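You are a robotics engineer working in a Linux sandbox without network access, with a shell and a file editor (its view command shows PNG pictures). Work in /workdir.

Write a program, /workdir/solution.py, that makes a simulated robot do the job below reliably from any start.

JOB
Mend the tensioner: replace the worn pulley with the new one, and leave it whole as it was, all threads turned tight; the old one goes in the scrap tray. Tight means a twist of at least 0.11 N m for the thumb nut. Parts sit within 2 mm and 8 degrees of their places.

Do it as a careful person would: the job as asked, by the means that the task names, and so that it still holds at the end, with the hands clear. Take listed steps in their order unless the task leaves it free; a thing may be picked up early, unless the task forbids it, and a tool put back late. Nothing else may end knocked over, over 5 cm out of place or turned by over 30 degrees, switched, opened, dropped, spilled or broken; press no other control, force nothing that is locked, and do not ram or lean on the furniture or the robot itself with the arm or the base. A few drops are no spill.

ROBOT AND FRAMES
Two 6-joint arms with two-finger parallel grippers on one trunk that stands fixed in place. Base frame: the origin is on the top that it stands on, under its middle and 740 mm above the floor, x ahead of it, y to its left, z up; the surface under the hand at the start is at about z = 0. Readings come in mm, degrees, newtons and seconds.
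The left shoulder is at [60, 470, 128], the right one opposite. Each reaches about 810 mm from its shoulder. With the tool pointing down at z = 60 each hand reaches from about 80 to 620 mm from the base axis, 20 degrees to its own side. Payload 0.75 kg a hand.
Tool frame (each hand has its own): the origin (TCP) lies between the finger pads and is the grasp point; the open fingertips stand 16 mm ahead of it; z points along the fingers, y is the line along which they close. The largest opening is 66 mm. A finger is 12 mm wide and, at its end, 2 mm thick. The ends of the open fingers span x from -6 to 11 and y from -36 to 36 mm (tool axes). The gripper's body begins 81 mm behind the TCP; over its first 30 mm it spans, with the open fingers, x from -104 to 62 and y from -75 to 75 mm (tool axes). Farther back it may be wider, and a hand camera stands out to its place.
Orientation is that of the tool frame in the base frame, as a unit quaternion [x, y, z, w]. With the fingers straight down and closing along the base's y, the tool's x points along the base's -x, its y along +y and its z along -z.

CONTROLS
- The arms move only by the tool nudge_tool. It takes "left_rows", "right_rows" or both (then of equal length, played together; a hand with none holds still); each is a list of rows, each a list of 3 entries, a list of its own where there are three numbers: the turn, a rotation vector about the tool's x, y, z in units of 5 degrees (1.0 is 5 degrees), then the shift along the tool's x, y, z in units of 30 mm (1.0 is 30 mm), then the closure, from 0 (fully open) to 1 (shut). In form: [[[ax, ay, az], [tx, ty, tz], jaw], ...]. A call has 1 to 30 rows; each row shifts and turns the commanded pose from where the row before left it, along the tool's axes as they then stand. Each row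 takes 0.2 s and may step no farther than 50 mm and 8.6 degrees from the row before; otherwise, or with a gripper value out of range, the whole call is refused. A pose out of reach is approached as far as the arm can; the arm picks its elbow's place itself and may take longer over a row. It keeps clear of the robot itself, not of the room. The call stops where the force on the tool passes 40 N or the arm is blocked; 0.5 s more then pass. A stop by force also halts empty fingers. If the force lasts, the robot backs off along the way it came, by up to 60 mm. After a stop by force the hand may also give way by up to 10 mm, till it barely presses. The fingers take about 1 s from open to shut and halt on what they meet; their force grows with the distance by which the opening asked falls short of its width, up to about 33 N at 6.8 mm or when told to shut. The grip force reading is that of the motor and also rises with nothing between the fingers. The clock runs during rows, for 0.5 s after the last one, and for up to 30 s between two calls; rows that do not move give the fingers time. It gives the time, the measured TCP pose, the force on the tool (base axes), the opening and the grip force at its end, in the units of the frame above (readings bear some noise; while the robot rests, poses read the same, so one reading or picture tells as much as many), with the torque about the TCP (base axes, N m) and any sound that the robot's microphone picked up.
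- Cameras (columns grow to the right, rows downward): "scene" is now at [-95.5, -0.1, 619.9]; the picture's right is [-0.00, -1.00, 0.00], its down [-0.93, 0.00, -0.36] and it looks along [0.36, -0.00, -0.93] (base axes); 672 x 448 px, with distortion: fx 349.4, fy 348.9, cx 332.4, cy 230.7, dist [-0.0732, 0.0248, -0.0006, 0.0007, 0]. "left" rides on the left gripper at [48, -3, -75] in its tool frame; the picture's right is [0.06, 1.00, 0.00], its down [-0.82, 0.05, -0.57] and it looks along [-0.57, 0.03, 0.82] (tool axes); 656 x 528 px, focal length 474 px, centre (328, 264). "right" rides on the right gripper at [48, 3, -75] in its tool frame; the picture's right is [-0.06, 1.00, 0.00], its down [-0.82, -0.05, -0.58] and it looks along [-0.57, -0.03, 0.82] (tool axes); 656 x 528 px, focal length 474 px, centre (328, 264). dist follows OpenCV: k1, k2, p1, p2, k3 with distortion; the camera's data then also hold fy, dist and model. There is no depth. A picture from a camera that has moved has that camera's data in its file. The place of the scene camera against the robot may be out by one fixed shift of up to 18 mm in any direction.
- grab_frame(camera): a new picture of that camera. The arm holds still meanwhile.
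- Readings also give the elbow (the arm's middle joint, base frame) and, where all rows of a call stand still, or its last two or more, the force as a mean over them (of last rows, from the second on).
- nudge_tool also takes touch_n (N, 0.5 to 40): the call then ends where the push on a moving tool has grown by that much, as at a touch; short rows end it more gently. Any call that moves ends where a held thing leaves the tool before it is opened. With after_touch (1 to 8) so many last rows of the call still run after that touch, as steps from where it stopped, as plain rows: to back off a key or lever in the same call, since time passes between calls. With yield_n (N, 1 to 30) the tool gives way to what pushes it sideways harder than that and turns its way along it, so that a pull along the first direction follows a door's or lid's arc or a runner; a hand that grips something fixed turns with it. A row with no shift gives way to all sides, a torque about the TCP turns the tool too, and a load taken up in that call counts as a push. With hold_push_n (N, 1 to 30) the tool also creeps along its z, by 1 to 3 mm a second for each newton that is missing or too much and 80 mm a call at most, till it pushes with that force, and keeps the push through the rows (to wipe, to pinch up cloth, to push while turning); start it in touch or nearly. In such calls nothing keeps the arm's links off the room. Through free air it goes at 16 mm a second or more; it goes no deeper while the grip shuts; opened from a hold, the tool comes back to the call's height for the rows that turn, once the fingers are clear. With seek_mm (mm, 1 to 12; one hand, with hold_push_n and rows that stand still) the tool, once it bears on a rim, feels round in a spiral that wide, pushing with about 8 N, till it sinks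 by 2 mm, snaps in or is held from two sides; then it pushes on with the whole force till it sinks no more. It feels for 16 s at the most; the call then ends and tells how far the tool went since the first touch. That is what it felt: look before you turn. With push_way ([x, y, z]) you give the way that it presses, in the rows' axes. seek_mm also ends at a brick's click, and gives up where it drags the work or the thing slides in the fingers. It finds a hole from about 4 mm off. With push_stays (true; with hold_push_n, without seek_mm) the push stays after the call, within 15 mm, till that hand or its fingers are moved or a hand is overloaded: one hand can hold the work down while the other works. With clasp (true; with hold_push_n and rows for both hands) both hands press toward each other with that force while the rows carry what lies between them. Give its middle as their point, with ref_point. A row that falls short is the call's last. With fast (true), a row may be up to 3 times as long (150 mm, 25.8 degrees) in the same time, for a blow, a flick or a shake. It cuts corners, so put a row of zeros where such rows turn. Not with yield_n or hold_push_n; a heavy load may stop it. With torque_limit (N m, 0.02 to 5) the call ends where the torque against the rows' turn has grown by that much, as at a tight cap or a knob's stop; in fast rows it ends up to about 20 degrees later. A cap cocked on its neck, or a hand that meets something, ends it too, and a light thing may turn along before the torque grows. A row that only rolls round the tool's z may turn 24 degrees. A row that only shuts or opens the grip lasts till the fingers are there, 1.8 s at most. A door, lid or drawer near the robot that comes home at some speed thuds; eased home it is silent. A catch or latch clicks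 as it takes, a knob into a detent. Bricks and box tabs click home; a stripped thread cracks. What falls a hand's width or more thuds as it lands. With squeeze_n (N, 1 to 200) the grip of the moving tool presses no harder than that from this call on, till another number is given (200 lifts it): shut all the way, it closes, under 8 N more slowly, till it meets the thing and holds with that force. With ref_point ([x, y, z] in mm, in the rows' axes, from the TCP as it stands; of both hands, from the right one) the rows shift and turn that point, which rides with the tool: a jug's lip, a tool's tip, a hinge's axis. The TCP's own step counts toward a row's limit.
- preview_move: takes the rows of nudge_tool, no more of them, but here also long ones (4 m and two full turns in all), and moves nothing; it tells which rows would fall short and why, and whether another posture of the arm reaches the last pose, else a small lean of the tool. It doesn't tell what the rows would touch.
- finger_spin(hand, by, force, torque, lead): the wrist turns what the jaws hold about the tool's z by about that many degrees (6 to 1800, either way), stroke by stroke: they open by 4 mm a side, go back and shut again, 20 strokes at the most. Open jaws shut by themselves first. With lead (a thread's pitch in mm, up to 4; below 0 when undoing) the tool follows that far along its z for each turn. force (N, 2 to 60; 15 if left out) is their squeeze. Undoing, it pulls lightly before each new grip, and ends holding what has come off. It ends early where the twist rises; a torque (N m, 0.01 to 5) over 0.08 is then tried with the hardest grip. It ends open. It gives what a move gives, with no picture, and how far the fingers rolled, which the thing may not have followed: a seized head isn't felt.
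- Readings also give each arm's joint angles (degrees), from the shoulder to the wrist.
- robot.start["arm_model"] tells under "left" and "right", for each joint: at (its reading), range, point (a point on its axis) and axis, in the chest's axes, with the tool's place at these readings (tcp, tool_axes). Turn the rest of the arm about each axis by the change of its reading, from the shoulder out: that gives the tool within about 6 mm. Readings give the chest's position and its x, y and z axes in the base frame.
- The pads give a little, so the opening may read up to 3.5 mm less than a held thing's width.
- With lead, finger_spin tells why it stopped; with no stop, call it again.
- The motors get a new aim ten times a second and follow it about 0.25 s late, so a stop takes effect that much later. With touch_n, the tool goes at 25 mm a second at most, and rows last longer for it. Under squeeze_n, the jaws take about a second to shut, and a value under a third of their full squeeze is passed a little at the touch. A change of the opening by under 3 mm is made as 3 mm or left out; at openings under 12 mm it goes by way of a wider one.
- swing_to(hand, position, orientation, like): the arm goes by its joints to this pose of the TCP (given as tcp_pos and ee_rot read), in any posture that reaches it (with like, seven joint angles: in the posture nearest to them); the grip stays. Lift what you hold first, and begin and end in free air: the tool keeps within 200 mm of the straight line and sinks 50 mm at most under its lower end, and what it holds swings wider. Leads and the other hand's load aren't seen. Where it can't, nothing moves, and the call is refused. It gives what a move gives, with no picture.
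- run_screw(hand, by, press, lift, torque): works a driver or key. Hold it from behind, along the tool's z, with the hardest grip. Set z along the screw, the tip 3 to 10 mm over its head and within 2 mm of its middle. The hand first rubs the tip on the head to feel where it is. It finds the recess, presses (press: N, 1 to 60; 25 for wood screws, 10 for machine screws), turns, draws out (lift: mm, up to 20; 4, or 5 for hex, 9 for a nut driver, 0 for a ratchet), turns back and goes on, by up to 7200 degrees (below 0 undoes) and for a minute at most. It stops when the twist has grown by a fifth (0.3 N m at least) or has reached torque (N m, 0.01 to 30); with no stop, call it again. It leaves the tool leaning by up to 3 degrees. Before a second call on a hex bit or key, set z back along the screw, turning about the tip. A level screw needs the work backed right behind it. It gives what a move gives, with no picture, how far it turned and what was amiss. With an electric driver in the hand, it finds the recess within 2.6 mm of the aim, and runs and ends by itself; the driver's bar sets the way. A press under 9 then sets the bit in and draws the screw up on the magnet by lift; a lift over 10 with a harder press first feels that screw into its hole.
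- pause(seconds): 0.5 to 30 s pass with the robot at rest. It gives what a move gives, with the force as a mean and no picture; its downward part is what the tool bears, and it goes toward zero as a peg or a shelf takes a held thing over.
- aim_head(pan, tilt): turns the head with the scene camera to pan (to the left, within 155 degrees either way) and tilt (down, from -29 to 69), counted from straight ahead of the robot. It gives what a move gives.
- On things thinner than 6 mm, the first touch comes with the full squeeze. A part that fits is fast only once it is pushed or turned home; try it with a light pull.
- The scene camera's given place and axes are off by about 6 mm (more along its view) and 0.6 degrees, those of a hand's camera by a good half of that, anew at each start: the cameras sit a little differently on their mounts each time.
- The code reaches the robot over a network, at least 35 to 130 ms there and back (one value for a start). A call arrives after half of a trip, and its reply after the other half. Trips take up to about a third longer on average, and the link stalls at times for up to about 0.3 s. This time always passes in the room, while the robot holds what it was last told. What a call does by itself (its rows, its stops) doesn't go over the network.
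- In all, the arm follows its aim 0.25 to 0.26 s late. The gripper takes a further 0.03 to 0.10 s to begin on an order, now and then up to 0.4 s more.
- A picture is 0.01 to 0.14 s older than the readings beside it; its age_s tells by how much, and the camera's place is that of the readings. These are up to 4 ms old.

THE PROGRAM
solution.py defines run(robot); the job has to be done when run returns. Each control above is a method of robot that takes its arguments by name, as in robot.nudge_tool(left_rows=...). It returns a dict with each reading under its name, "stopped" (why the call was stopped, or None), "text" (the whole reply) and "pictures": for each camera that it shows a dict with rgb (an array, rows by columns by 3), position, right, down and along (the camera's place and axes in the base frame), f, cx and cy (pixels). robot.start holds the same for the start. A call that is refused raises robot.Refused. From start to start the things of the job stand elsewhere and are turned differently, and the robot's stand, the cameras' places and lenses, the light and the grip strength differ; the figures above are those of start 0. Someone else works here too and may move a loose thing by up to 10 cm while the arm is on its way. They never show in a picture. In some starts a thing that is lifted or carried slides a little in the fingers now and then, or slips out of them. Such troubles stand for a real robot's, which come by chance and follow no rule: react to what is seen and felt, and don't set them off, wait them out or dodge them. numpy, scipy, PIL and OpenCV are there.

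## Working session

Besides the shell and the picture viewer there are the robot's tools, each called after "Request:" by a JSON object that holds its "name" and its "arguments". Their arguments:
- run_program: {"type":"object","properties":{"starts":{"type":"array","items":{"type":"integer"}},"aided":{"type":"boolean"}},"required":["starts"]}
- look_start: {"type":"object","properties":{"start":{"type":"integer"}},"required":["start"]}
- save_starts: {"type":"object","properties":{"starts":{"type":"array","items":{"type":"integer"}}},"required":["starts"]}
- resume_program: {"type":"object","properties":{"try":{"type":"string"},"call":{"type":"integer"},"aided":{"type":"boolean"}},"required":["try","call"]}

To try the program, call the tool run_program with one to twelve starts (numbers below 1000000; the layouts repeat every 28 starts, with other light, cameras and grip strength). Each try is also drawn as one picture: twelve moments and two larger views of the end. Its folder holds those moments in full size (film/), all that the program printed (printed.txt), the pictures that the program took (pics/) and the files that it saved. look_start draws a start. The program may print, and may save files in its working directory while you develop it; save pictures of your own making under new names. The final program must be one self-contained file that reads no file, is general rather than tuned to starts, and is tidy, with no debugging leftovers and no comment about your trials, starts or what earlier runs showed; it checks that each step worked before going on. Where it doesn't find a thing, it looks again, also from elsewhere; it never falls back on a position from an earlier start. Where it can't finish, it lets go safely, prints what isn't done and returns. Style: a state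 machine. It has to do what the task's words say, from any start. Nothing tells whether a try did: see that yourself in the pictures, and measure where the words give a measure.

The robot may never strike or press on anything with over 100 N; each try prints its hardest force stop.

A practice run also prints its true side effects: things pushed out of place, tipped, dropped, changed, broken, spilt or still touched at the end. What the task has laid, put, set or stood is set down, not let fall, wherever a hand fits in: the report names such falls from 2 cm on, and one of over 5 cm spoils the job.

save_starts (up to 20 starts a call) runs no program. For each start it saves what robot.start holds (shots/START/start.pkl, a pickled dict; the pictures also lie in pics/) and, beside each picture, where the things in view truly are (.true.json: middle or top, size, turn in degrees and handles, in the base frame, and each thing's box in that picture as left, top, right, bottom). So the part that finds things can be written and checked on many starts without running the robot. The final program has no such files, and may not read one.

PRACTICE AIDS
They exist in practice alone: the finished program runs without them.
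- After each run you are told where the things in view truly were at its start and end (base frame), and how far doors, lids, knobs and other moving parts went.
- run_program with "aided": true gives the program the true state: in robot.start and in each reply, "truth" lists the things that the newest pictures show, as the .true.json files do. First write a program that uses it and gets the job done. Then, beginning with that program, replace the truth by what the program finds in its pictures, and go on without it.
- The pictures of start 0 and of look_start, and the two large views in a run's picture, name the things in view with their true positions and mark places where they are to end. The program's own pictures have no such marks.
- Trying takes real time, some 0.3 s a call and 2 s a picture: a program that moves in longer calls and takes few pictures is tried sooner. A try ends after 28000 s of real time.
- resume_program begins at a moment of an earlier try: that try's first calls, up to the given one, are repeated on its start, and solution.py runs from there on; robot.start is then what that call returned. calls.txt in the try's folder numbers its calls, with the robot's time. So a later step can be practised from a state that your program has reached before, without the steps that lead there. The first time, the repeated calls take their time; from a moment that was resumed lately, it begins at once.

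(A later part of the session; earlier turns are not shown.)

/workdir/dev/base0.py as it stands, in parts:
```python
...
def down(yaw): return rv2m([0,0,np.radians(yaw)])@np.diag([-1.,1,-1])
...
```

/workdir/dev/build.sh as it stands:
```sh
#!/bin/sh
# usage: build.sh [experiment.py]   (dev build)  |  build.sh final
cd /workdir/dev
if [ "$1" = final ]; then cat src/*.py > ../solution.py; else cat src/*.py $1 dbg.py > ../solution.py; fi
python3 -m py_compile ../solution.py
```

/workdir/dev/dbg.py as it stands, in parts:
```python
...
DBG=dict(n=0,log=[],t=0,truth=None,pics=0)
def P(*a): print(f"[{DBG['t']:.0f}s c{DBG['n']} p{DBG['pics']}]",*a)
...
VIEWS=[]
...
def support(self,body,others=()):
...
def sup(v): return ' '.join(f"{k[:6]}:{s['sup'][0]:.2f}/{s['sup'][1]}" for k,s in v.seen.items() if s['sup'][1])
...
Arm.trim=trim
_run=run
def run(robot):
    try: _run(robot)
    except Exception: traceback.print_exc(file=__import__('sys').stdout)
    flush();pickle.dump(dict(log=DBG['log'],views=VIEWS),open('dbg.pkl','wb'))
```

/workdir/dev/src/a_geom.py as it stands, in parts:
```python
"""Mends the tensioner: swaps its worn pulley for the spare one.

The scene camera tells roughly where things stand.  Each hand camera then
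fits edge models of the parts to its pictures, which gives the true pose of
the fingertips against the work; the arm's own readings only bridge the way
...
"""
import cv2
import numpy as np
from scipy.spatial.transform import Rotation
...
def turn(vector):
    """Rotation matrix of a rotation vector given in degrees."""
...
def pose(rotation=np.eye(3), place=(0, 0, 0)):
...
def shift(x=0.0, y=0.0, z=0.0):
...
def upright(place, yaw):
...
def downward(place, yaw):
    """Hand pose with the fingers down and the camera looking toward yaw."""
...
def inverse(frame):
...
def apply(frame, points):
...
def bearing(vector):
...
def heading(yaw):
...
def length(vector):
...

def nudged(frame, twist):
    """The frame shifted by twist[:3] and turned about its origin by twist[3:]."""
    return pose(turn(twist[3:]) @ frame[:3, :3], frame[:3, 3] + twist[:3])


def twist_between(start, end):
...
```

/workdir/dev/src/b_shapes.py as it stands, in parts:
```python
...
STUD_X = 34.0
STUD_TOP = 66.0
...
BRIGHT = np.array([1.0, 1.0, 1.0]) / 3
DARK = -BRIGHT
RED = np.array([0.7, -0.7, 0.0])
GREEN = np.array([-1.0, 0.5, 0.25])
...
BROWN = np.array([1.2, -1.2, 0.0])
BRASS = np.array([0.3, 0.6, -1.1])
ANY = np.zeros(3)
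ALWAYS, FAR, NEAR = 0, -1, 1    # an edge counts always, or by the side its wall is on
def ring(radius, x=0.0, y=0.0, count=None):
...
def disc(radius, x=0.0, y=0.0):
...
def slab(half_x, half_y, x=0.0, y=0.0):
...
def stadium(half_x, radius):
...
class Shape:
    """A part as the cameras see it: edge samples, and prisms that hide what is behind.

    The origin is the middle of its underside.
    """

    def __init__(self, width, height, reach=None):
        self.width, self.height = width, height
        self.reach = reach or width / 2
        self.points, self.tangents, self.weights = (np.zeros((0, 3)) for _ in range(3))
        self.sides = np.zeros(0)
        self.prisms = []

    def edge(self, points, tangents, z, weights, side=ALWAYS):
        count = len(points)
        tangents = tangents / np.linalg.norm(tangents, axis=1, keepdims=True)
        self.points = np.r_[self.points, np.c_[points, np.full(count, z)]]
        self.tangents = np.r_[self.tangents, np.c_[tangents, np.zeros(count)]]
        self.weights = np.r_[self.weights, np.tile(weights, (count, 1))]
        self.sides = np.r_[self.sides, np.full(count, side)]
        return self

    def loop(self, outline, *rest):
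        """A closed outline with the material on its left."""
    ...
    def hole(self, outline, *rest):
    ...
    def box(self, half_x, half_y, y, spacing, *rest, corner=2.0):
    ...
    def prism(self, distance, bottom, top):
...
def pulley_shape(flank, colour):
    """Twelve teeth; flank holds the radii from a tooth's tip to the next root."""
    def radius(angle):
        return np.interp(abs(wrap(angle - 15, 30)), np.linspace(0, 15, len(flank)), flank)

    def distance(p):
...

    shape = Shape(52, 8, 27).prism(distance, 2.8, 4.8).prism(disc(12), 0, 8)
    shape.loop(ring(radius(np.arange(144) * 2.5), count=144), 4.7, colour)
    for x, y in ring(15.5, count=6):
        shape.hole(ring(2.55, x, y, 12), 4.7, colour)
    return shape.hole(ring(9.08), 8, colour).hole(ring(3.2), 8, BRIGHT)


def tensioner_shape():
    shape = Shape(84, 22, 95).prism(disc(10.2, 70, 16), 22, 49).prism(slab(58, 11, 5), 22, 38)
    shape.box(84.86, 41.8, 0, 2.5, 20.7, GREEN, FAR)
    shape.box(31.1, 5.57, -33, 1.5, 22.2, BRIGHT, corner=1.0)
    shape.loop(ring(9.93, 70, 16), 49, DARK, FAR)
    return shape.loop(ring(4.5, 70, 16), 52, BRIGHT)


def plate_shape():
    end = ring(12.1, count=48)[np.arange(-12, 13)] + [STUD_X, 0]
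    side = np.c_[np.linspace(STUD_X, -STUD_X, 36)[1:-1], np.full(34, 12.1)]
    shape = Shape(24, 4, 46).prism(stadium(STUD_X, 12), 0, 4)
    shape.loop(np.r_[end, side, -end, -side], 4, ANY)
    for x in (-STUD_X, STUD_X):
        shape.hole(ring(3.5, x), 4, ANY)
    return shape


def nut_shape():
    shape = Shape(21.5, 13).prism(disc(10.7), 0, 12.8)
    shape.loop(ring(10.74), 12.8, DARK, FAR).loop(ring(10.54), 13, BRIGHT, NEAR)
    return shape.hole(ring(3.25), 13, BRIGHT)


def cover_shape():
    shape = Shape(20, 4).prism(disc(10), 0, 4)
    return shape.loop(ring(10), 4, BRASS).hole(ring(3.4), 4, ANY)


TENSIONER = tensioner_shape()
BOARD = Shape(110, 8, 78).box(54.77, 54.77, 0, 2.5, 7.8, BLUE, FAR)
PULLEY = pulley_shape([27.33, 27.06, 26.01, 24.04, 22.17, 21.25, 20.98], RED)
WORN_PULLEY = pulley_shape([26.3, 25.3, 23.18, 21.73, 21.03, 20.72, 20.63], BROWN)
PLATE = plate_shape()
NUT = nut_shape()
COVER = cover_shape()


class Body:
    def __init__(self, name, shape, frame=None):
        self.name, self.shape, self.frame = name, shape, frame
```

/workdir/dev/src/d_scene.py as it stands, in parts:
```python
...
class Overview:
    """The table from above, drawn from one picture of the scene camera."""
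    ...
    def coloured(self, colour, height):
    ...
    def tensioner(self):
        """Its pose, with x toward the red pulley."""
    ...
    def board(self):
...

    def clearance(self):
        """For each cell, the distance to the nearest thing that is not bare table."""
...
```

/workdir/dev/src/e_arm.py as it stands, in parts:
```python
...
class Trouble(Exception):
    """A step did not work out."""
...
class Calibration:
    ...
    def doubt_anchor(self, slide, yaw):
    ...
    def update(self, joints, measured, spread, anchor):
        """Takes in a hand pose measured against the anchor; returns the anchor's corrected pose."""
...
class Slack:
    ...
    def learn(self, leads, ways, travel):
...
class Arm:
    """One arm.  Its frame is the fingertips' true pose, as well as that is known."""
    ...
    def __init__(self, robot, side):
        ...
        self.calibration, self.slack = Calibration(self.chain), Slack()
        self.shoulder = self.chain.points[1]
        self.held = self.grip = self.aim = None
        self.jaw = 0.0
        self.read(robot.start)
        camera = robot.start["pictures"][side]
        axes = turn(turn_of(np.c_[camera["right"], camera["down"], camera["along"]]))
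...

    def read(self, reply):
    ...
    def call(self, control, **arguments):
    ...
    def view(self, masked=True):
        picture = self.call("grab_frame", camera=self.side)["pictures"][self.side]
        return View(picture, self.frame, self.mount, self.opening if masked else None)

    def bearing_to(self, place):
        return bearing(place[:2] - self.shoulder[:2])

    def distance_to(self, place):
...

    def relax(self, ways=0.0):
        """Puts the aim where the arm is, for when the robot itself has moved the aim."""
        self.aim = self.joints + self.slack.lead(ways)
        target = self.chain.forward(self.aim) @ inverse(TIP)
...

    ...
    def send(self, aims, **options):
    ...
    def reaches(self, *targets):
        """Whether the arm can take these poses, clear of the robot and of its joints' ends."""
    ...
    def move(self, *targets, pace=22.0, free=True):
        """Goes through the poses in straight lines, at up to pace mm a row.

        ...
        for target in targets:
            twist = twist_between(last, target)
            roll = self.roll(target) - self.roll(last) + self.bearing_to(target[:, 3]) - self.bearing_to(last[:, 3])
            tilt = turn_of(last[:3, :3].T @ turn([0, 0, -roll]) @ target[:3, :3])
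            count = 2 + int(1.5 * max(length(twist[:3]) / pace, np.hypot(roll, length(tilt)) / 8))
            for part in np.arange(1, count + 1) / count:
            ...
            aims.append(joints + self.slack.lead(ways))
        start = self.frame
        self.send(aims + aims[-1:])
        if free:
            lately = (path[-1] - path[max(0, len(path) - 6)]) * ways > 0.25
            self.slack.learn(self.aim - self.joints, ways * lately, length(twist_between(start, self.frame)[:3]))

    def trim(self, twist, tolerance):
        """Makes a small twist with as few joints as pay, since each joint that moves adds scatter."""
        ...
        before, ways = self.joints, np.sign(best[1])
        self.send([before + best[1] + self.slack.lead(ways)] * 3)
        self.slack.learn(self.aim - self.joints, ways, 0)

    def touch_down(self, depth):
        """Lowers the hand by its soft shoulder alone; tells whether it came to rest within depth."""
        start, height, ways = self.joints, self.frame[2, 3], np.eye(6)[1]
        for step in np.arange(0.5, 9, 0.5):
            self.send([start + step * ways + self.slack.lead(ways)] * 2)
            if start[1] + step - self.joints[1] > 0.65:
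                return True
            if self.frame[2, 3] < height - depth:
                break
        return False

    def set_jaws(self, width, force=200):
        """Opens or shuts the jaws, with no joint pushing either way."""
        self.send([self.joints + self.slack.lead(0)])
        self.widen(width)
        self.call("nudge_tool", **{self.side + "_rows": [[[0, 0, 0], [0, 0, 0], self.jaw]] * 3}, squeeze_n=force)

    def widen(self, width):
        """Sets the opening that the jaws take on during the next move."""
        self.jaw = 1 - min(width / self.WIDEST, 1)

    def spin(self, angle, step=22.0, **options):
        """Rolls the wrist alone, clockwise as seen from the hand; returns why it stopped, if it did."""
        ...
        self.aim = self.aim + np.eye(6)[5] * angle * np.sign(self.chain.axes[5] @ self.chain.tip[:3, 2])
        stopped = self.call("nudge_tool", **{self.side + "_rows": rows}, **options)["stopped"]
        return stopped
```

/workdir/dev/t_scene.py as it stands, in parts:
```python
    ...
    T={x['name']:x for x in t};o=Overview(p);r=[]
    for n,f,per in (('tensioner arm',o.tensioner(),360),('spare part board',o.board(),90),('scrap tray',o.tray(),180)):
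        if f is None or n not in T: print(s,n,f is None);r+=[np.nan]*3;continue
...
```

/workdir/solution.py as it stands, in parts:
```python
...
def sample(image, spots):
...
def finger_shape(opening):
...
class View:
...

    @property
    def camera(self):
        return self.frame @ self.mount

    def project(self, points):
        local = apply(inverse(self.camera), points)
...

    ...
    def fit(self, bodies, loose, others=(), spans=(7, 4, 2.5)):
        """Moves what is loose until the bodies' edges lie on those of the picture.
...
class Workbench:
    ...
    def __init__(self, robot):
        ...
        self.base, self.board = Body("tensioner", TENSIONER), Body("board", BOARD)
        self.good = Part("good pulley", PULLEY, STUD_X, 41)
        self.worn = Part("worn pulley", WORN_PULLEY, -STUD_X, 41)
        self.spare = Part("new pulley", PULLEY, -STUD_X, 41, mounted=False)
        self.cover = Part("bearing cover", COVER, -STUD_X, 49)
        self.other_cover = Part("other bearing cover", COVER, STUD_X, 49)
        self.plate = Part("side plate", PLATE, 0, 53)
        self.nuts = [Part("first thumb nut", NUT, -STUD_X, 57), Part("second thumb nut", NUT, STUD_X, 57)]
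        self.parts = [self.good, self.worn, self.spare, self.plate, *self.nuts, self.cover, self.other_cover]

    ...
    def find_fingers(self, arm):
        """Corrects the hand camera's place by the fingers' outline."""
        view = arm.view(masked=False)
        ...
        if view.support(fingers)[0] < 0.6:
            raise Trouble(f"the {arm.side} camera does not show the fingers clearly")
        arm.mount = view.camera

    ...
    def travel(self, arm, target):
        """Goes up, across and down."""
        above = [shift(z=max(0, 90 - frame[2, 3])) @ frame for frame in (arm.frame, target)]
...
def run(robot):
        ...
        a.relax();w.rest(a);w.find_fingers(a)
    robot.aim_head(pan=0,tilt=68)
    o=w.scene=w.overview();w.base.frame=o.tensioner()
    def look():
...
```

View /tmp/a.png

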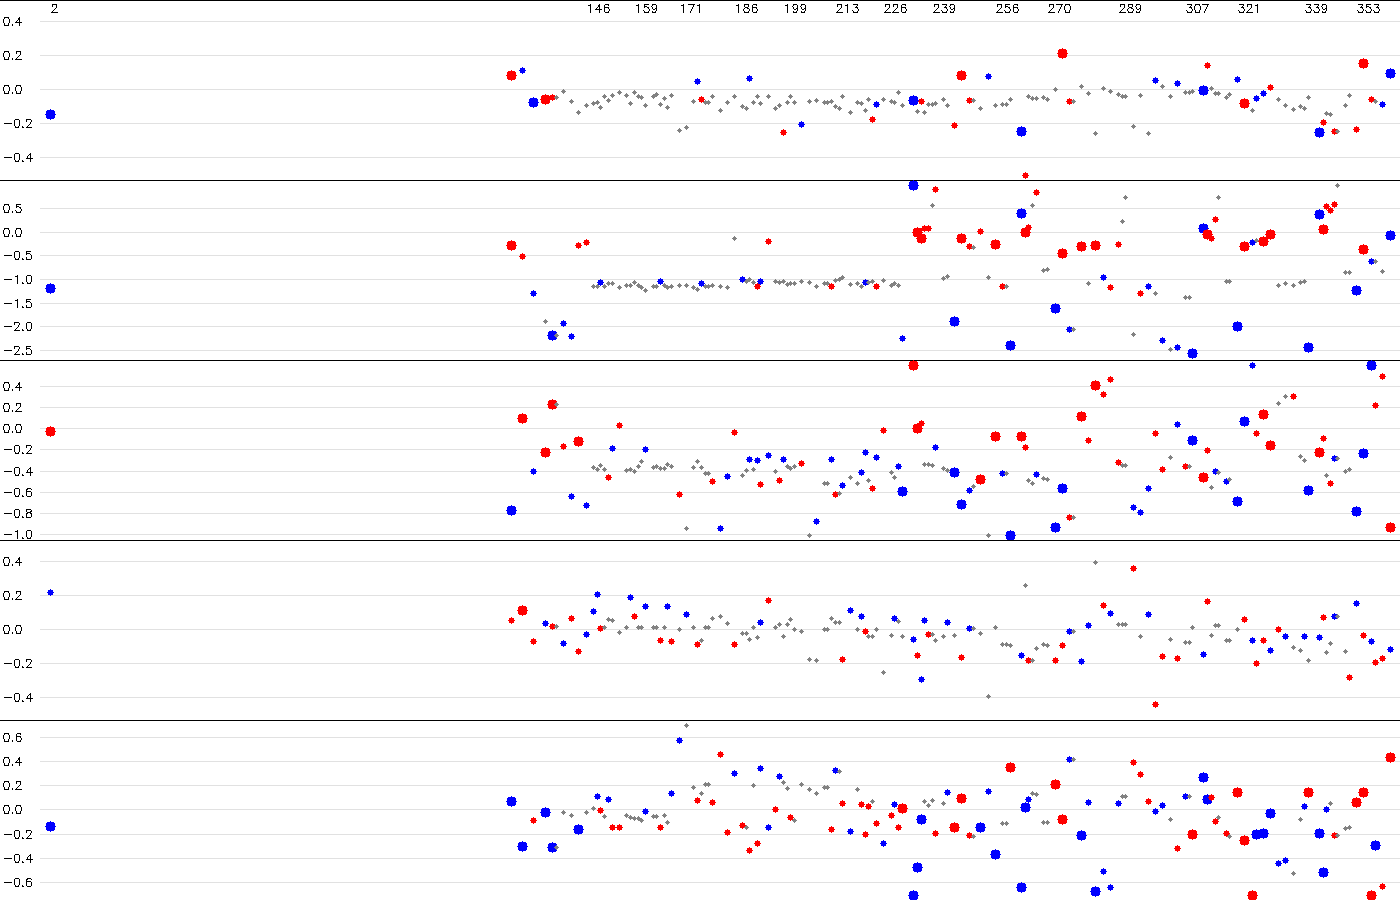

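```bash
cd /workdir/dev; python3 - <<'E'
s=open('src/b_shapes.py').read()
a=s.index('def tensioner_shape');
s=s[:a]+'''def tensioner_shape():
    shape = Shape(84, 22, 95, 360).prism(slab(85, 42), 0, 20.5).prism(slab(58, 11, 5), 22, 38)
    shape.box(84.86, 41.8, 0, 2.5, 20.7, GREEN, FAR)
    shape.box(31.1, 5.57, -33, 1.5, 22.2, BRIGHT, corner=1.0)
    shape.prism(disc(10.2, 70, 16), 22, 49).loop(ring(9.93, 70, 16), 49, DARK, FAR)
    for x in (-STUD_X, STUD_X):
        shape.prism(disc(3, x), 41, STUD_TOP - 1).loop(ring(7.85, x), 40.7, BRIGHT)
        shape.loop(ring(2.03, x), STUD_TOP, ANY).loop(ring(3, x), STUD_TOP - 1, ANY, FAR)
    return shape.loop(ring(4.5, 70, 16), 52, BRIGHT)


def plate_shape():
    end = ring(12.1, count=48)[np.arange(-12, 13)] + [STUD_X, 0]
    side = np.c_[np.linspace(STUD_X, -STUD_X, 36)[1:-1], np.full(34, 12.1)]
    shape = Shape(24, 4, 46, 180).prism(stadium(STUD_X, 12), 0, 4)
    shape.loop(np.r_[end, side, -end, -side], 4, ANY)
    for x in (-STUD_X, STUD_X):
        shape.hole(ring(3.42, x), 4, ANY)
    return shape


def nut_shape():
    shape = Shape(21.5, 13).prism(disc(10.7), 4.5, 12.6)
    shape.loop(ring(10.85), 12.55, DARK, FAR).loop(ring(10.8), 4.5, DARK, NEAR)
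    return shape.hole(ring(3.28), 13.05, BRIGHT)


def cover_shape():
    shape = Shape(20, 4).prism(disc(9.8), 0.6, 3.5)
    shape.loop(ring(9.84), 3.5, BRASS, FAR).loop(ring(9.75), 0.6, BRASS, NEAR)
    return shape.hole(ring(3.6), 3.9, BRASS, FAR)


def tray_shape():
    shape = Shape(100, 25, 82, 180).prism(lambda p: abs(slab(62, 47)(p)) - 3, 0, 24)
    return shape.box(65, 50, 0, 2.5, 24.5, BRASS, FAR, corner=16)


TENSIONER = tensioner_shape()
BOARD = Shape(110, 8, 78, 90).prism(slab(55, 55), 0, 8).prism(disc(6), 8, 23)
TRAY = tray_shape()
PULLEY = pulley_shape([27.33, 27.06, 26.01, 24.04, 22.17, 21.25, 20.98], RED)
WORN_PULLEY = pulley_shape([26.3, 25.3, 23.18, 21.73, 21.03, 20.72, 20.63], BROWN)
PLATE = plate_shape()
NUT = nut_shape()
COVER = cover_shape()


class Body:
    def __init__(self, name, shape, frame=None):
        self.name, self.shape, self.frame = name, shape, frame

    @property
    def place(self):
        return self.frame[:3, 3]


'''
s=s.replace('''    The origin is the middle of its underside.
    """

    def __init__(self, width, height, reach=None):
        self.width, self.height = width, height
''','''    The origin is the middle of its underside.  It looks the same after a turn
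    by its period; a round part has none.
    """

    def __init__(self, width, height, reach=None, period=0):
        self.width, self.height, self.period = width, height, period
''').replace('Shape(52, 8, 27)','Shape(54, 8, 27, 60)').replace('ring(3.2), 8','ring(3.32), 8')
open('src/b_shapes.py','w').write(s)

s=open('src/a_geom.py').read()
s=s.replace('''def nudged(''','''def tilt(frame):
    return float(np.degrees(np.arccos(min(abs(frame[2, 2]), 1))))


def nudged(''')
open('src/a_geom.py','w').write(s)

s=open('src/d_scene.py').read()
a=s.index('    def clearance(')
s=s[:a]+'''    def taken(self, ignored=(), margin=0, least=3):
        """The cells that are not bare table, save for those of the ignored bodies."""
        mask = ~self.coloured("table", 0)
        for body in ignored:
            local = apply(inverse(body.frame), np.dstack([self.grid, np.zeros(self.CELLS)]))
            mask &= body.shape.footprint(local) > margin
        return cv2.morphologyEx(mask.astype(np.uint8), cv2.MORPH_OPEN, np.ones((least, least)))

    def depth_in(self, mask):
        """A function that tells how far inside the mask points lie."""
        depth = cv2.distanceTransform(np.pad(mask[1:-1, 1:-1], 1), cv2.DIST_L2, 5) * self.CELL
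        return lambda points: sample(depth, ((points[..., :2] - self.CORNER) / self.CELL)[..., ::-1])


'''
open('src/d_scene.py','w').write(s)

s=open('src/b_shapes.py').read()
s=s.replace('''    def edge(self, points''','''    def footprint(self, points):
        """Distance from the rectangle that the part takes up on the table."""
        return slab(max(np.sqrt(self.reach ** 2 - self.width ** 2 / 4), self.width / 2), self.width / 2)(points)

    def edge(self, points''')
open('src/b_shapes.py','w').write(s)

s=open('src/e_arm.py').read()
s=s.replace("        self.shoulder = self.chain.points[1]\n","")
s=s.replace('''    def bearing_to(self''','''    @property
    def shoulder(self):
        return self.chain.points[1] + self.calibration.state[6:9]

    def bearing_to(self''')
s=s.replace('''        self.jaw = 0.0
''','''        self.jaw = 0.0
        self.resting = self.calibrated = False
''')
s=s.replace('''        self.send([before + best[1] + self.slack.lead(ways)] * 3)
        self.slack.learn(self.aim - self.joints, ways, 0)
''','''        lead = self.slack.lead(ways)
        lead = np.where((self.aim - before - lead) * ways > 0, self.aim - before, lead)
        self.send([before + best[1] + lead] * 2)
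        self.slack.learn(self.aim - self.joints, ways * ((self.joints - before) * ways > 0.08), 0)

    def align(self, target, tolerance, tries=8):
        """Trims until the hand is within the tolerance (three shifts, three turns) of the target."""
        tolerance = np.array(tolerance, float)
        for attempt in range(tries):
            twist = twist_between(self.frame, target)
            if length(twist / tolerance) < 1 + 0.1 * attempt:
                return
            self.trim(twist, tolerance)
        if length(twist_between(self.frame, target) / tolerance) > 3:
            raise Trouble(f"the {self.side} hand does not get into place")
''')
s=s.replace('''        start = self.frame
        self.send(aims + aims[-1:])
        if free:
''','''        start, self.resting = self.frame, False
        self.send(aims + aims[-1:])
        if free:
            if abs(self.joints - path[-1]).max() > 3:
                self.relax()
                raise Trouble(f"the {self.side} arm fell short")
''')
s=s.replace('''            twist = twist_between(last, target)
            roll =''','''            twist = twist_between(last, target)
            if length(twist) < 0.5 and target is not targets[-1]:
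                continue
            roll =''')
a=s.index('    def touch_down(');b=s.index('    def widen(')
s=s[:a]+'''    def touch_down(self, depth):
        """Lowers the hand by its soft shoulder alone; tells whether it came to rest within depth."""
        start, height, ways = self.joints, self.frame[2, 3], np.eye(6)[1]
        for step in np.arange(0.55, 9, 0.35):
            self.send([start + step * ways + self.slack.lead(ways)] * 2)
            if start[1] + step - self.joints[1] > 0.5:
                return True
            if self.frame[2, 3] < height - depth:
                break
        return False

    def set_jaws(self, width, force=200):
        """Opens or shuts the jaws, with no joint pushing either way."""
        neutral = self.joints + self.slack.lead(0)
        if abs(neutral - self.aim).max() > 0.35:
            self.send([neutral])
        self.widen(width)
        self.call("nudge_tool", **{self.side + "_rows": [[[0, 0, 0], [0, 0, 0], self.jaw]] * 2}, squeeze_n=force)

'''+s[b:]
s=s.replace('''        stopped = self.call("nudge_tool", **{self.side + "_rows": rows}, **options)["stopped"]
        return stopped
''','''        stopped = self.call("nudge_tool", **{self.side + "_rows": rows}, **options)["stopped"]
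        if stopped:
            self.relax()
        return stopped
''').replace("def relax(self, ways=0.0)","def relax(self)").replace("self.aim = self.joints + self.slack.lead(ways)","self.aim = self.joints + self.slack.lead(0)")
open('src/e_arm.py','w').write(s)
E
cat > src/f_work.py <<'E'
# -------------------------------------------------------- the work in view

CARRY = 88.0        # height of the fingertips on the way across the table


class Missing(Trouble):
    """A thing is not where it was."""

    def __init__(self, body):
        super().__init__(f"the {body.name} is not where it was")
        self.body = body


class Part(Body):
    """A part of the tensioner.  While mounted it stands at its seat, turned by yaw and raised by rise."""

    def __init__(self, name, shape, x, z, mounted=True):
        super().__init__(name, shape)
        self.seat, self.mounted = shift(x, 0, z), mounted
        self.yaw = self.rise = 0.0
        self.threaded = self.tight = shape is NUT
        self.scrapped = False


class Workbench:
    """What is known of the things on the table, and how the cameras keep it true."""

    def __init__(self, robot):
        self.left, self.right = self.arms = Arm(robot, "left"), Arm(robot, "right")
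        self.base = Body("tensioner", TENSIONER)
        self.board, self.tray = Body("spare part board", BOARD), Body("scrap tray", TRAY)
        self.worn = Part("worn pulley", WORN_PULLEY, -STUD_X, 41)
        self.spare = Part("new pulley", PULLEY, -STUD_X, 41, mounted=False)
        self.cover = Part("bearing cover", COVER, -STUD_X, 49)
        self.plate = Part("side plate", PLATE, 0, 53)
        self.nuts = [Part("first thumb nut", NUT, -STUD_X, 57), Part("second thumb nut", NUT, STUD_X, 57)]
        self.parts = [Part("good pulley", PULLEY, STUD_X, 41), self.worn, self.spare, self.plate, *self.nuts,
                      self.cover, Part("other bearing cover", COVER, STUD_X, 49)]
        self.scene = self.room = self.overhang = None

    def seat(self, part, rise=None):
        return self.base.frame @ part.seat @ upright((0, 0, part.rise if rise is None else rise), part.yaw)

    def assembly(self):
        """The tensioner and what is mounted on it."""
        mounted = [part for part in self.parts if part.mounted]
        for part in mounted:
            part.frame = self.seat(part)
        return [self.base, *mounted]

    def others(self, body):
        self.assembly()
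        return [other for other in (self.base, self.board, self.tray, *self.parts) if other is not body]

    # ---- scene camera

    def overview(self, pan=0, tilt_down=68):
        for arm in self.arms:
            self.rest(arm)
        self.left.call("aim_head", pan=pan, tilt=tilt_down)
        self.left.call("pause", seconds=0.5)
        return Overview(self.left.call("grab_frame", camera="scene")["pictures"]["scene"])

    def map_table(self):
        """Finds the tensioner, the board and the tray, the bare table and the tall things around it."""
        bodies = (self.base, self.board, self.tray)
        for head in ((0, 68), (25, 62), (-25, 62), (0, 55)):
            scene = self.overview(*head)
            frames = (scene.tensioner(), scene.board(), scene.tray())
            if all(frame is not None for frame in frames):
                break
        for body, frame in zip(bodies, frames):
            if frame is not None:
                body.frame = frame
            elif body.frame is None:
                raise Trouble(f"the scene camera does not find the {body.name}")
        self.scene = scene
        self.room = scene.depth_in(1 - scene.taken())
        self.overhang = scene.depth_in(scene.taken(bodies, 25, 17))

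    # ---- hand cameras

    def find_fingers(self, arm):
        """Corrects the hand camera's place by the fingers' outline."""
        view = arm.view(masked=False)
        view.frame = np.eye(4)
        fingers = Body("fingers", finger_shape(arm.opening), np.eye(4))
        view.frame = inverse(view.search([fingers], 12, lifts=np.arange(-12, 13, 1.5), step=1))
        view.fit([fingers], {view: [3, 3, 3, 0.3, 0.3, 0.3]})
        if view.support(fingers)[0] > 0.6:
            arm.mount = view.camera
            return True
        return False

    def calibrate(self, arm):
        """Learns the arm's errors from several views of the tensioner."""
        for turned in (-40, 80, None):
            if self.find_fingers(arm):
                break
            if turned is None:
                raise Trouble(f"the {arm.side} camera does not show the fingers clearly")
            arm.move(arm.frame @ upright((0, 0, 0), turned))
        ahead = arm.bearing_to(self.base.place)
        for turned, height, doubt in ((0, 140, 40), (50, 115, 12), (-50, 115, 12), (0, 100, 12)):
            middle = self.base.place - max(0, arm.distance_to(self.base.place) - 535) * heading(ahead)
            target = downward(middle + [0, 0, height] - 15 * heading(ahead + turned), ahead + turned)
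            if not turned or arm.reaches(target):
                arm.move(target, pace=35)
                self.sight(arm, doubt, steady=True)
        arm.calibrated = True

    def view_from(self, arm):
        """A new picture.  It also shows how a held part lies between the fingers."""
        view, part = arm.view(), arm.held
        if not part:
            return view
        if arm.opening < 0.7 * part.shape.width:
            raise Trouble(f"the {part.name} slipped out of the fingers")
        view.frame, fits = np.eye(4), []
        spread = [2, 1, 1.5, 1.5, 4, 3 if part.shape.period else 0]
        for pitch in (None, 0, -15, 15, -30, 30):
            part.frame = nudged(arm.grip, np.eye(6)[4] * (pitch or 0))
            if pitch is not None:
                part.frame = view.search([part], 8, lifts=(-4, 0, 4), step=1) @ part.frame
            view.fit([part], {part: spread})
            fits.append((view.support(part)[0], part.frame))
            if fits[-1][0] > 0.72:
                break
        share, grip = max(fits, key=lambda fit: fit[0])
        if share > 0.45:
            arm.grip = grip
        arm.sure = share > 0.45
        view.frame = arm.frame
        arm.place(arm.frame)
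        return view

    def sight(self, arm, doubt=3, steady=False):
        """Measures the hand against the tensioner, which is sought within doubt and then farther."""
        view, bodies = self.view_from(arm), self.assembly()
        held = [arm.held] if arm.held else []
        for reach in (reach for reach in (3, 12, 40) if reach >= doubt):
            view.frame = arm.frame
            self.assembly()
            if reach > 12:
                view.frame = inverse(view.search(bodies[:3], reach, (-6, 0, 6), (-12, 0, 12), 4, held)) @ view.frame
            if reach > 3:
                view.frame = inverse(view.search(bodies, 9, (-3, 0, 3), (-5, 0, 5), 1.5, held)) @ view.frame
            loose = {part: [0.2, 0.2, 0.5 if part.shape is NUT else 0.15, 0.2, 0.2, 4 if part.shape.period else 0]
                     for part in bodies[1:]}
            loose[view] = np.repeat([reach / 2, reach / 5], 3)
            spread = view.fit(bodies, loose, held, (12, 8, 5, 3, 2.5) if reach > 3 else (7, 4, 2.5))[view]
            shares, counts = np.transpose([view.support(body, bodies + held) for body in bodies])
            if shares @ counts > max(0.6 * counts.sum(), 40) and (shares[0] > 0.65 or counts[0] < 30):
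                break
        else:
            raise Missing(self.base)
        for part, share, count in list(zip(bodies, shares, counts))[1:]:
            if part.shape.period == 60 and share < 0.55 and count > 60:
                part.frame = view.search([part], 0, range(-30, 30, 2), others=bodies + held) @ part.frame
            part.yaw = bearing((inverse(self.base.frame) @ part.frame)[:, 0])
        surprise = twist_between(arm.frame, view.frame)
        if not steady:
            arm.calibration.doubt_anchor(length(surprise[:2]) ** 2, 2 * surprise[5] ** 2)
        relative = inverse(self.base.frame) @ view.frame
        self.base.frame = arm.calibration.update(arm.joints, view.frame, spread, self.base.frame)
        view.frame = self.base.frame @ relative
        arm.place(view.frame)
        self.assembly()
        return view

    def gauge(self, view, part, span):
        """Measures how high a part stands on its stud, within span of what is known; False if it is not there."""
        others = self.assembly()
        lifts = [lift for lift in np.arange(-span, span + 0.1, 0.5) if part.rise + lift > -1]
        yaws = range(-30, 30, 4) if part.shape.period == 60 else (0,)
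        part.frame = view.search([part], 0, yaws, lifts, 0.5, others) @ part.frame
        view.fit([part], {part: [0.15, 0.15, 1, 0.5, 0.5, 3 if part.shape.period else 0]}, others, (4, 2.5))
        if view.support(part, others)[0] < 0.5:
            return False
        found = inverse(self.base.frame @ part.seat) @ part.frame
        part.rise, part.yaw = found[2, 3], bearing(found[:, 0])
        return length(found[:2, 3]) < 1.5

    def locate(self, view, body, reaches=(4, 20, 50), held=()):
        """Measures a thing that lies about where it was last seen."""
        start, period = body.frame, body.shape.period
        others = [other for other in self.others(body) if other is not self.board]
        for reach in reaches:
            body.frame = start
            yaws = (0,) if not period or reach < 5 else np.arange(-period / 2, period / 2, 5)
            body.frame = view.search([body], reach, yaws, (0,), min(1 + reach / 15, 3), others) @ start
            view.fit([body], {body: [3, 3, 2.5, 0.7, 0.7, 4 if period else 0]}, others, (10, 7, 4, 2.5))
            share, count = view.support(body, others)
            if share > 0.65 and count > 0.3 * len(body.shape.points):
                return
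        body.frame = start
        raise Missing(body)

    # ---- room for the hands

    def rest(self, arm):
        if not arm.resting:
            lifted = shift(z=max(0, 130 - arm.frame[2, 3])) @ arm.frame
            arm.move(lifted, downward((290, 430 * np.sign(arm.shoulder[1]), 205), 0), pace=40)
            arm.resting = True

    def travel(self, arm, target):
        """Goes up, across and down."""
        arm.move(*(self.above(frame) for frame in (arm.frame, target)), target, pace=32)

    @staticmethod
    def above(frame):
        return shift(z=max(0, CARRY - frame[2, 3])) @ frame

    def crowding(self, hand, part):
        """How badly the hand, open around the part, would get in the way of other things."""
        gap = min(part.shape.width + 14, Arm.WIDEST) / 2
        fingers = apply(hand, [(x - back * (x < 0) * 0.36, side * (gap + wide * (1.5 + 0.46 * back)), -back)
                               for x in (-1.5, 9) for side in (-1, 1) for wide in (0, 1) for back in range(1, 50, 5)])
        total = 0.0
        for body in self.others(part):
            local = apply(inverse(body.frame), fingers)
            for distance, _, top in body.shape.prisms:
                total += np.maximum(np.minimum(3 - distance(local), top - local[:, 2]), 0).max()
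        outline = apply(hand, [(x, side * y, -97) for x, y in ((-112, 26), (-70, 26), (-25, 78), (25, 78), (65, 10))
                               for side in (-1, 1)])
        return total + 0.3 * np.maximum(self.overhang(outline) - 0.6 * (outline[:, 2] - 90), 0).max()

    def best_hand(self, arm, part, hands, costs=None):
        """Index of the pose, among those offered, that has room and is the least awkward."""
        costs = [self.crowding(hand, part) + abs(arm.roll(hand)) / 60 + (costs[k] if costs else 0)
                 for k, hand in enumerate(hands)]
        for index in np.argsort(costs)[:30]:
            if arm.reaches(self.above(hands[index]), hands[index]):
                return index
        raise Trouble(f"the {arm.side} hand finds no room for the {part.name}")

    def free_places(self, arm, part):
        """Level poses for the held part on bare table, and what each costs."""
        places = self.scene.grid[::7, ::7].reshape(-1, 2)
        away = places - arm.shoulder[:2]
        reach = np.linalg.norm(away, axis=1)
        ends = np.array([places + side * max(part.shape.reach - 12, 0) * away / reach[:, None] for side in (-1, 0, 1)])
        room = self.room(ends)
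        for other in self.others(part):
            local = apply(inverse(other.frame), np.dstack([ends, np.zeros(ends.shape[:2])]))
            room = np.minimum(room, other.shape.footprint(local))
        room = room.min(0) - part.shape.width / 2
        costs = disc(0, *self.seat(part)[:2, 3])(places) / 80 + np.maximum(38 - room, 0) / 6
        usable = (room > 22) & (reach > 230) & (reach < 520) & (disc(150)(places) > 0) & (places[:, 0] < 270)
        turned = bearing(inverse(arm.grip)[:, 1]) - 90
        best = [k for k in np.argsort(costs) if usable[k]][:120]
        return [upright((*places[k], 0), bearing(away[k]) - turned) for k in best], list(costs[best])


E
sed -i 's/self.resting = self.calibrated = False/self.resting = self.calibrated = self.sure = False/' src/e_arm.py
cat > src/g_job.py <<'E'
# ---------------------------------------------------------------- the job

THREAD = 6.0        # a thumb nut is free after this many turns, of 1 mm each
STROKE = 310.0      # the wrist's roll for one grip of a nut
TWIST = 0.2         # N m with which the nuts are tightened
SQUEEZE = 18.0      # N
PATIENCE = 8        # troubles that are put up with for any one part


class State(Enum):
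    SURVEY = auto()
    CHOOSE = auto()
    UNSCREW = auto()
    TAKE_OFF = auto()
    SET_ASIDE = auto()
    SCRAP = auto()
    PICK_UP = auto()
    MOUNT = auto()
    SCREW_DOWN = auto()
    TIGHTEN = auto()
    INSPECT = auto()
    RECOVER = auto()
    SEARCH = auto()
    GIVE_UP = auto()
    DONE = auto()


class Job(Workbench):
    """The state machine: each state is the method of its name and returns the next state."""

    def __init__(self, robot):
        super().__init__(robot)
        self.arm, self.part, self.missing = self.left, None, None
        self.troubles = Counter()

    def run(self):
        state = State.SURVEY
        while state is not State.DONE:
            try:
                state = getattr(self, state.name.lower())()
            except Trouble as trouble:
                print(f"{state.name}: {trouble}")
                if isinstance(trouble, Missing):
                    self.missing = trouble.body
                self.troubles[self.part] += 1
                state = State.RECOVER if self.troubles[self.part] <= PATIENCE else State.GIVE_UP

    def open_tasks(self):
        """What is left to do, in order: each part with the state that brings it to its place."""
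        stack = [self.cover, self.plate, *self.nuts]
        tasks = [(part, State.SET_ASIDE) for part in stack[::-1] if part.mounted and self.worn.mounted]
        if not self.worn.scrapped:
            tasks.append((self.worn, State.SCRAP))
        for part in (self.spare, *stack):
            seated = part.tight if part.shape is NUT else part.rise < 1.2
            if self.worn.mounted or not (part.mounted and seated):
                tasks.append((part, State.MOUNT))
        return tasks

    def farthest(self, arm):
        """The longest reach that the part in hand asks of that arm."""
        goal = self.tray.frame if self.part is self.worn else self.seat(self.part)
        return max(arm.distance_to(self.part.place), arm.distance_to(goal[:3, 3]))

    def engage(self, arm):
        """Makes this the working arm, with the other one out of its way."""
        self.rest(self.right if arm is self.left else self.left)
        self.arm = arm
        if not arm.calibrated:
            self.calibrate(arm)

    # ---- states

    def survey(self):
        for arm in self.arms:
            arm.relax()
        self.map_table()
        self.spare.frame = self.board.frame @ shift(z=17)
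        return State.CHOOSE

    def choose(self):
        tasks = self.open_tasks()
        if not tasks:
            return State.INSPECT
        self.part, goal = tasks[0]
        if self.arm.held:
            return goal
        self.assembly()
        self.engage(min(self.arms, key=lambda arm: self.farthest(arm) - 25 * (arm is self.arm)))
        if not self.part.mounted:
            return State.PICK_UP
        if self.part.shape is NUT and goal is State.MOUNT:
            return State.SCREW_DOWN
        return State.UNSCREW if self.part.threaded else State.TAKE_OFF

    def unscrew(self):
        arm, nut = self.arm, self.part
        self.come_to_nut(-STROKE / 2)
        idle = 0
        while idle < 3:
            before = nut.rise
            self.grip_nut(SQUEEZE if before > 0.5 and not idle else 200)
            arm.spin(-STROKE)
            nut.tight = False
            nut.rise = min(before + STROKE / 360, THREAD)
            last = before + STROKE / 360 > THREAD + 0.3
            self.release_nut(0 if last else -STROKE / 2)
            if last and nut.rise > THREAD - 0.6:
                nut.threaded = False
                return State.TAKE_OFF
            if last:
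                break
            idle = idle + 1 if nut.rise < before + 0.3 else 0
        nut.threaded = nut.rise < THREAD - 1.5
        raise Trouble(f"the {nut.name} does not rise")

    def take_off(self):
        arm, part = self.arm, self.part
        self.grasp(lambda doubt: self.gauge_part(self.sight(arm, doubt)))
        start = part.rise
        arm.move(shift(z=7) @ arm.frame, pace=5, free=False)
        if self.height_over_seat() < start + 1.5:
            arm.move(shift(z=9) @ arm.frame, pace=5, free=False)
        self.sight(arm)
        if self.height_over_seat() < start + 1.5:
            self.let_go(mounted=True)
            part.threaded = part.shape is NUT
            raise Trouble(f"the {part.name} does not come off")
        arm.move(self.hand_at_seat(STUD_TOP + 10 - part.seat[2, 3]), pace=7, free=False)
        if part.place[2] < STUD_TOP + 2:
            raise Trouble(f"the {part.name} sticks on its stud")
        return State.CHOOSE

    def set_aside(self):
        arm, part = self.arm, self.part
        places, costs = self.free_places(arm, part)
        place = places[self.best_hand(arm, part, [place @ inverse(arm.grip) for place in places], costs)]
        self.travel(arm, shift(z=22) @ place @ inverse(arm.grip))
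        self.view_from(arm)
        self.set_down(place)
        return State.CHOOSE

    def scrap(self):
        arm, part, tray = self.arm, self.part, self.tray
        turned = bearing(inverse(arm.grip)[:, 1])
        yaws = range(0, 360, 15)
        places = [upright((0, 0, 4), yaw - turned) for yaw in yaws]
        place = places[self.best_hand(arm, part, [tray.frame @ place @ inverse(arm.grip) for place in places],
                                      [2.5 * heading(yaw)[1] ** 2 for yaw in yaws])]
        self.travel(arm, self.above(tray.frame @ place @ inverse(arm.grip)))
        self.locate(self.view_from(arm), tray)
        arm.move(shift(z=36) @ tray.frame @ place @ inverse(arm.grip))
        self.locate(self.view_from(arm), tray)
        view = self.set_down(tray.frame @ place, 70)
        self.locate(view, tray)
        part.scrapped = slab(40, 25)(apply(inverse(tray.frame), part.place)) < 0
        return State.CHOOSE

    def pick_up(self):
        arm, part = self.arm, self.part
        self.grasp(lambda doubt: self.locate(arm.view(), part))
        arm.move(shift(z=14) @ arm.frame, pace=7, free=False)
        self.view_from(arm)
        return State.CHOOSE

    def mount(self):
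        arm, part = self.arm, self.part
        top, bottom = STUD_TOP - part.seat[2, 3], THREAD if part.shape is NUT else 0
        yaws, part.yaw = (0, 180) if part is self.plate else range(0, 360, 15), 0
        hands = [self.seat(part, bottom) @ upright((0, 0, 0), yaw) @ inverse(arm.grip) for yaw in yaws]
        part.yaw = yaws[self.best_hand(arm, part, hands)]
        self.travel(arm, self.hand_at_seat(top + 16))
        self.sight(arm)
        if not arm.sure or tilt(self.hand_at_seat(top)) > 25 + self.pitch():
            self.troubles[part] += 1
            return State.SET_ASIDE if self.troubles[part] <= PATIENCE else State.GIVE_UP
        for attempt in range(7):
            arm.move(self.hand_at_seat(top + 4), pace=6, free=False)
            self.sight(arm)
            aside = shift(*0.6 * (attempt > 2) * heading(90 * attempt))
            arm.align(aside @ self.hand_at_seat(top + 2.5), [0.5, 0.5, 1.8, 1.5, 1.5, 0.7 if part is self.plate else 5])
            arm.move(aside @ self.hand_at_seat(top - 5), pace=3, free=False)
            if self.height_over_seat() > top - 2:
                arm.touch_down(3)
            self.sight(arm)
            if self.height_over_seat() < top - 1.8 and length((part.place - self.seat(part)[:3, 3])[:2]) < 1.5:
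                break
        else:
            raise Trouble(f"the {part.name} does not go over its stud")
        if self.height_over_seat() > bottom + 1:
            arm.move(self.hand_at_seat(bottom), pace=5, free=False)
            arm.touch_down(5)
        self.let_go(mounted=True)
        self.gauge_part(self.sight(arm), top)
        if part.rise > bottom + 1.2:
            raise Trouble(f"the {part.name} stands {part.rise - bottom:.1f} mm too high")
        return State.CHOOSE

    def screw_down(self):
        arm, nut = self.arm, self.part
        self.come_to_nut(STROKE / 2)
        idle = 0
        while nut.rise > 0.6:
            before = nut.rise
            angle = min(STROKE, (before - 0.3) * 360)
            self.grip_nut(10)
            if before > THREAD - 0.6:
                arm.touch_down(2)
            arm.spin(angle, torque_limit=TWIST)
            nut.rise = before - angle / 360
            self.release_nut(STROKE / 2)
            nut.threaded = nut.rise < THREAD - 0.6
            idle = idle + 1 if nut.rise > before - 0.2 else 0
            if idle > 3:
                raise Trouble(f"the {nut.name} does not run down")
        return State.TIGHTEN

    def tighten(self):
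        arm, nut = self.arm, self.part
        self.grip_nut(SQUEEZE)
        nut.tight = True
        self.release_nut(0)
        return State.CHOOSE

    def inspect(self):
        for arm in self.arms:
            self.rest(arm)
        return State.DONE

    def recover(self):
        return State.GIVE_UP

    def search(self):
        return State.GIVE_UP

    def give_up(self):
        return State.DONE

    # ---- steps that the states share

    def hand_at_seat(self, rise):
        return self.seat(self.part, rise) @ inverse(self.arm.grip)

    def height_over_seat(self):
        return self.part.place[2] - self.part.seat[2, 3]

    def gauge_part(self, view, span=2):
        if not self.gauge(view, self.part, span):
            raise Missing(self.part)

    def pitch(self):
        """How far the hand has to lean for the longest reach with this part."""
        return np.degrees(np.arcsin(np.clip((self.farthest(self.arm) - 540) / 216, 0, 0.55)))

    def grips(self):
        """The hand poses, in the part's axes, in which it can be held."""
        shape = self.part.shape
        step = {0: 15, 60: 30, 180: 180}[shape.period]
        height, ahead = {NUT: (4.5, 2.0), COVER: (1.4, 3.7), PLATE: (1.3, 3.7)}.get(shape, (1.6, 3.7))
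        lean = pose(turn([0, -self.pitch(), 0])) @ shift(x=-ahead)
        return [downward((0, 0, height), yaw) @ lean for yaw in range(0, 360, step)]

    def grasp(self, look):
        """Takes hold of the part, looking at it anew at each stage of the way down."""
        arm, part = self.arm, self.part
        arm.widen(part.shape.width + 16)
        if not part.mounted:
            self.look_from_above(part.place, lambda: look(12))
        for _ in range(4):
            grips = self.grips()
            grip = grips[self.best_hand(arm, part, [part.frame @ grip for grip in grips])]
            hover = max(STUD_TOP + 10 - part.place[2] if part.mounted else 0, 20)
            planned = part.frame
            if length((arm.frame - planned)[:2, 3]) < 40 and not part.mounted:
                arm.move(shift(z=hover) @ part.frame @ grip)
            else:
                self.travel(arm, shift(z=hover) @ part.frame @ grip)
            look(3)
            if length(twist_between(planned, part.frame)) < 4:
                break
        arm.move(shift(z=1.5) @ part.frame @ grip, pace=8, free=False)
        look(3)
        arm.align(part.frame @ grip, [1.2, 1.2, 0.9 if part.shape.height < 5 else 1.3, 1.5, 1.5, 2.5])
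        arm.set_jaws(0, SQUEEZE)
        if not -3.5 < arm.opening - part.shape.width < 1.5:
            arm.set_jaws(part.shape.width + 16)
            raise Trouble(f"the fingers missed the {part.name}")
        part.mounted = False
        arm.held, arm.grip = part, inverse(arm.frame) @ part.frame
        arm.grip[1, 3] = 0

    def look_from_above(self, place, look):
        arm = self.arm
        ahead = arm.bearing_to(place)
        hands = [downward((*place[:2], max(CARRY - 15, place[2] + 50)), ahead + turned)
                 @ pose(turn([0, -self.pitch(), 0])) @ shift(x=15) for turned in range(-150, 151, 30)]
        self.travel(arm, hands[self.best_hand(arm, self.part, hands)])
        return look()

    def let_go(self, mounted=False):
        arm, part = self.arm, self.part
        arm.held = None
        part.mounted, part.rise = mounted, max(self.height_over_seat(), 0) if mounted else 0
        arm.set_jaws(min(part.shape.width + 16, 63))

    def set_down(self, place, retreat=35):
        """Lowers the held part until it rests, lets go, and looks at how it lies."""
        arm, part = self.arm, self.part
        arm.move(shift(z=2) @ place @ inverse(arm.grip), pace=8, free=False)
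        if not arm.touch_down(14):
            raise Trouble(f"the {part.name} finds nothing to rest on")
        self.let_go()
        part.frame = upright(part.place, bearing(part.frame[:, 0]))
        arm.move(shift(z=retreat) @ arm.frame, pace=16)
        view = arm.view()
        self.locate(view, part)
        return view

    def hand_on_nut(self, roll, lift=0):
        place = self.seat(self.part)[:3, 3]
        return downward(place + [0, 0, 4.5 + lift], self.arm.bearing_to(place) + roll)

    def come_to_nut(self, roll):
        arm = self.arm
        arm.widen(38)
        if length((arm.frame - self.hand_on_nut(roll))[:3, 3]) > 4 or tilt(arm.frame) > 4:
            for _ in range(4):
                self.travel(arm, self.hand_on_nut(roll, 22))
                self.gauge_part(self.sight(arm), THREAD)
                if length((arm.frame - self.hand_on_nut(roll))[:2, 3]) < 4:
                    break
            arm.move(self.hand_on_nut(roll), pace=8, free=False)
        else:
            arm.spin(arm.roll(arm.frame) - roll)
        self.gauge_part(self.sight(arm))

    def grip_nut(self, force):
        arm = self.arm
        arm.align(self.hand_on_nut(arm.roll(arm.frame)), [1, 1, 2, 1.5, 1.5, 10])
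        arm.set_jaws(0, force)
        if abs(arm.opening - 20.5) > 2:
            arm.set_jaws(38)
            raise Trouble(f"the fingers missed the {self.part.name}")

    def release_nut(self, roll):
        """Opens, rolls back for the next stroke and measures the nut's height."""
        arm = self.arm
        arm.set_jaws(34)
        arm.spin(arm.roll(arm.frame) - roll)
        self.gauge_part(self.sight(arm))


def run(robot):
    Job(robot).run()
E
python3 - <<'E'
s=open('/workdir/dev/src/a_geom.py').read()
s=s.replace('import cv2\n','from collections import Counter\nfrom enum import Enum, auto\n\nimport cv2\n')
open('/workdir/dev/src/a_geom.py','w').write(s)
s=open('/workdir/dev/dbg.py').read()
s=s.replace("_run=run\n",'''def hook(cls,name,after=None,before=None):
    f=getattr(cls,name)
    def g(self,*a,**k):
        b=before(self,*a,**k) if before else None
        try: r=f(self,*a,**k)
        except Trouble as e:
            if after and 'view' in DBG: P('  FAIL',name,e,sup(DBG['view']))
            raise
        if after: after(self,r,b,*a,**k)
        return r
    setattr(cls,name,g)
hook(Workbench,'sight',lambda s,v,b,arm,*a,**k:P('  sight',twist_between(b,inverse(s.base.frame)@arm.frame),sup(v),*(('held',twist_between(s.seat(arm.held,0),arm.held.frame),'grip',arm.grip[:3,3],round(tilt(arm.grip),1),'F',arm.force) if arm.held else ())),lambda s,arm,*a,**k:inverse(s.base.frame)@arm.frame)
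hook(Workbench,'gauge',lambda s,r,b,v,p,*a:P('  gauge',p.name,r,f'rise {p.rise:.2f} yaw {p.yaw:.1f}',np.array(v.seen[p.name]['sup'])))
hook(Workbench,'locate',lambda s,r,b,v,p,*a,**k:P('  locate',p.name,p.place,twist_between(b,p.frame),sup(v)),lambda s,v,p,*a,**k:p.frame)
hook(Arm,'set_jaws',lambda s,r,b,*a:P('  jaws',a,s.opening,s.force))
hook(Arm,'touch_down',lambda s,r,b,*a:P('  touch',r,f'{b:.1f}->{s.frame[2,3]:.1f}',s.force),lambda s,*a:s.frame[2,3])
hook(Arm,'spin',lambda s,r,b,*a,**k:s.jaw==1 and P('  spin',a,k,r,f'rolled {b-s.roll(s.frame):.1f} tq {s.torque:.2f} open {s.opening}',s.force),lambda s,*a,**k:s.roll(s.frame))
SNAP={}
def snapshot(j):
    bodies=[j.base,j.board,j.tray,*j.parts];ix=lambda b:None if b is None else bodies.index(b)
    return pickle.dumps(dict(b=[{k:v for k,v in vars(b).items() if k!='shape'} for b in bodies],a=[dict({k:v for k,v in vars(a).items() if k not in('robot','chain','calibration','slack','held')},held=ix(a.held),cal=(a.calibration.state,a.calibration.covariance),sl=(a.slack.state,a.slack.covariance),ch=vars(a.chain)) for a in j.arms],arm=j.arms.index(j.arm),part=ix(j.part),missing=ix(j.missing)))
def enter(name):
    def f(j):
        P('STATE',name,j.part and j.part.name,j.arm.side) if name!='choose' else None
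        SNAP[DBG['n']]=(name,snapshot(j))
    return f
for st in State:
    if st is not State.DONE: hook(Job,st.name.lower(),None,enter(st.name.lower()))
_run=run
''').replace("views=VIEWS)","views=VIEWS,snap=SNAP)")
open('/workdir/dev/dbg.py','w').write(s)
E
cat > x3.py <<'E'
def tighten(self):
    arm, nut = self.arm, self.part
    self.grip_nut(SQUEEZE)
    if nut is self.nuts[0]:
        for i in range(30):
            arm.spin(8,4)
            if arm.torque>.15: break
        for i in range(6): arm.spin(3,3)
        self.sight(arm)
    else:
        arm.spin(200,7,torque_limit=.15)
        for i in range(5): arm.spin(1,3)
        self.sight(arm)
        arm.call('finger_spin',hand=arm.side,by=40,lead=1,torque=.2);arm.jaw=1-arm.opening/66;arm.relax();self.sight(arm)
    nut.tight = True
    self.release_nut(0)
    return State.CHOOSE
Job.tighten=tighten
E
./build.sh x3.py; python3 -m pyflakes ../solution.py 2>&1 | head
```

```text
python3.13: No module named pyflakes
```

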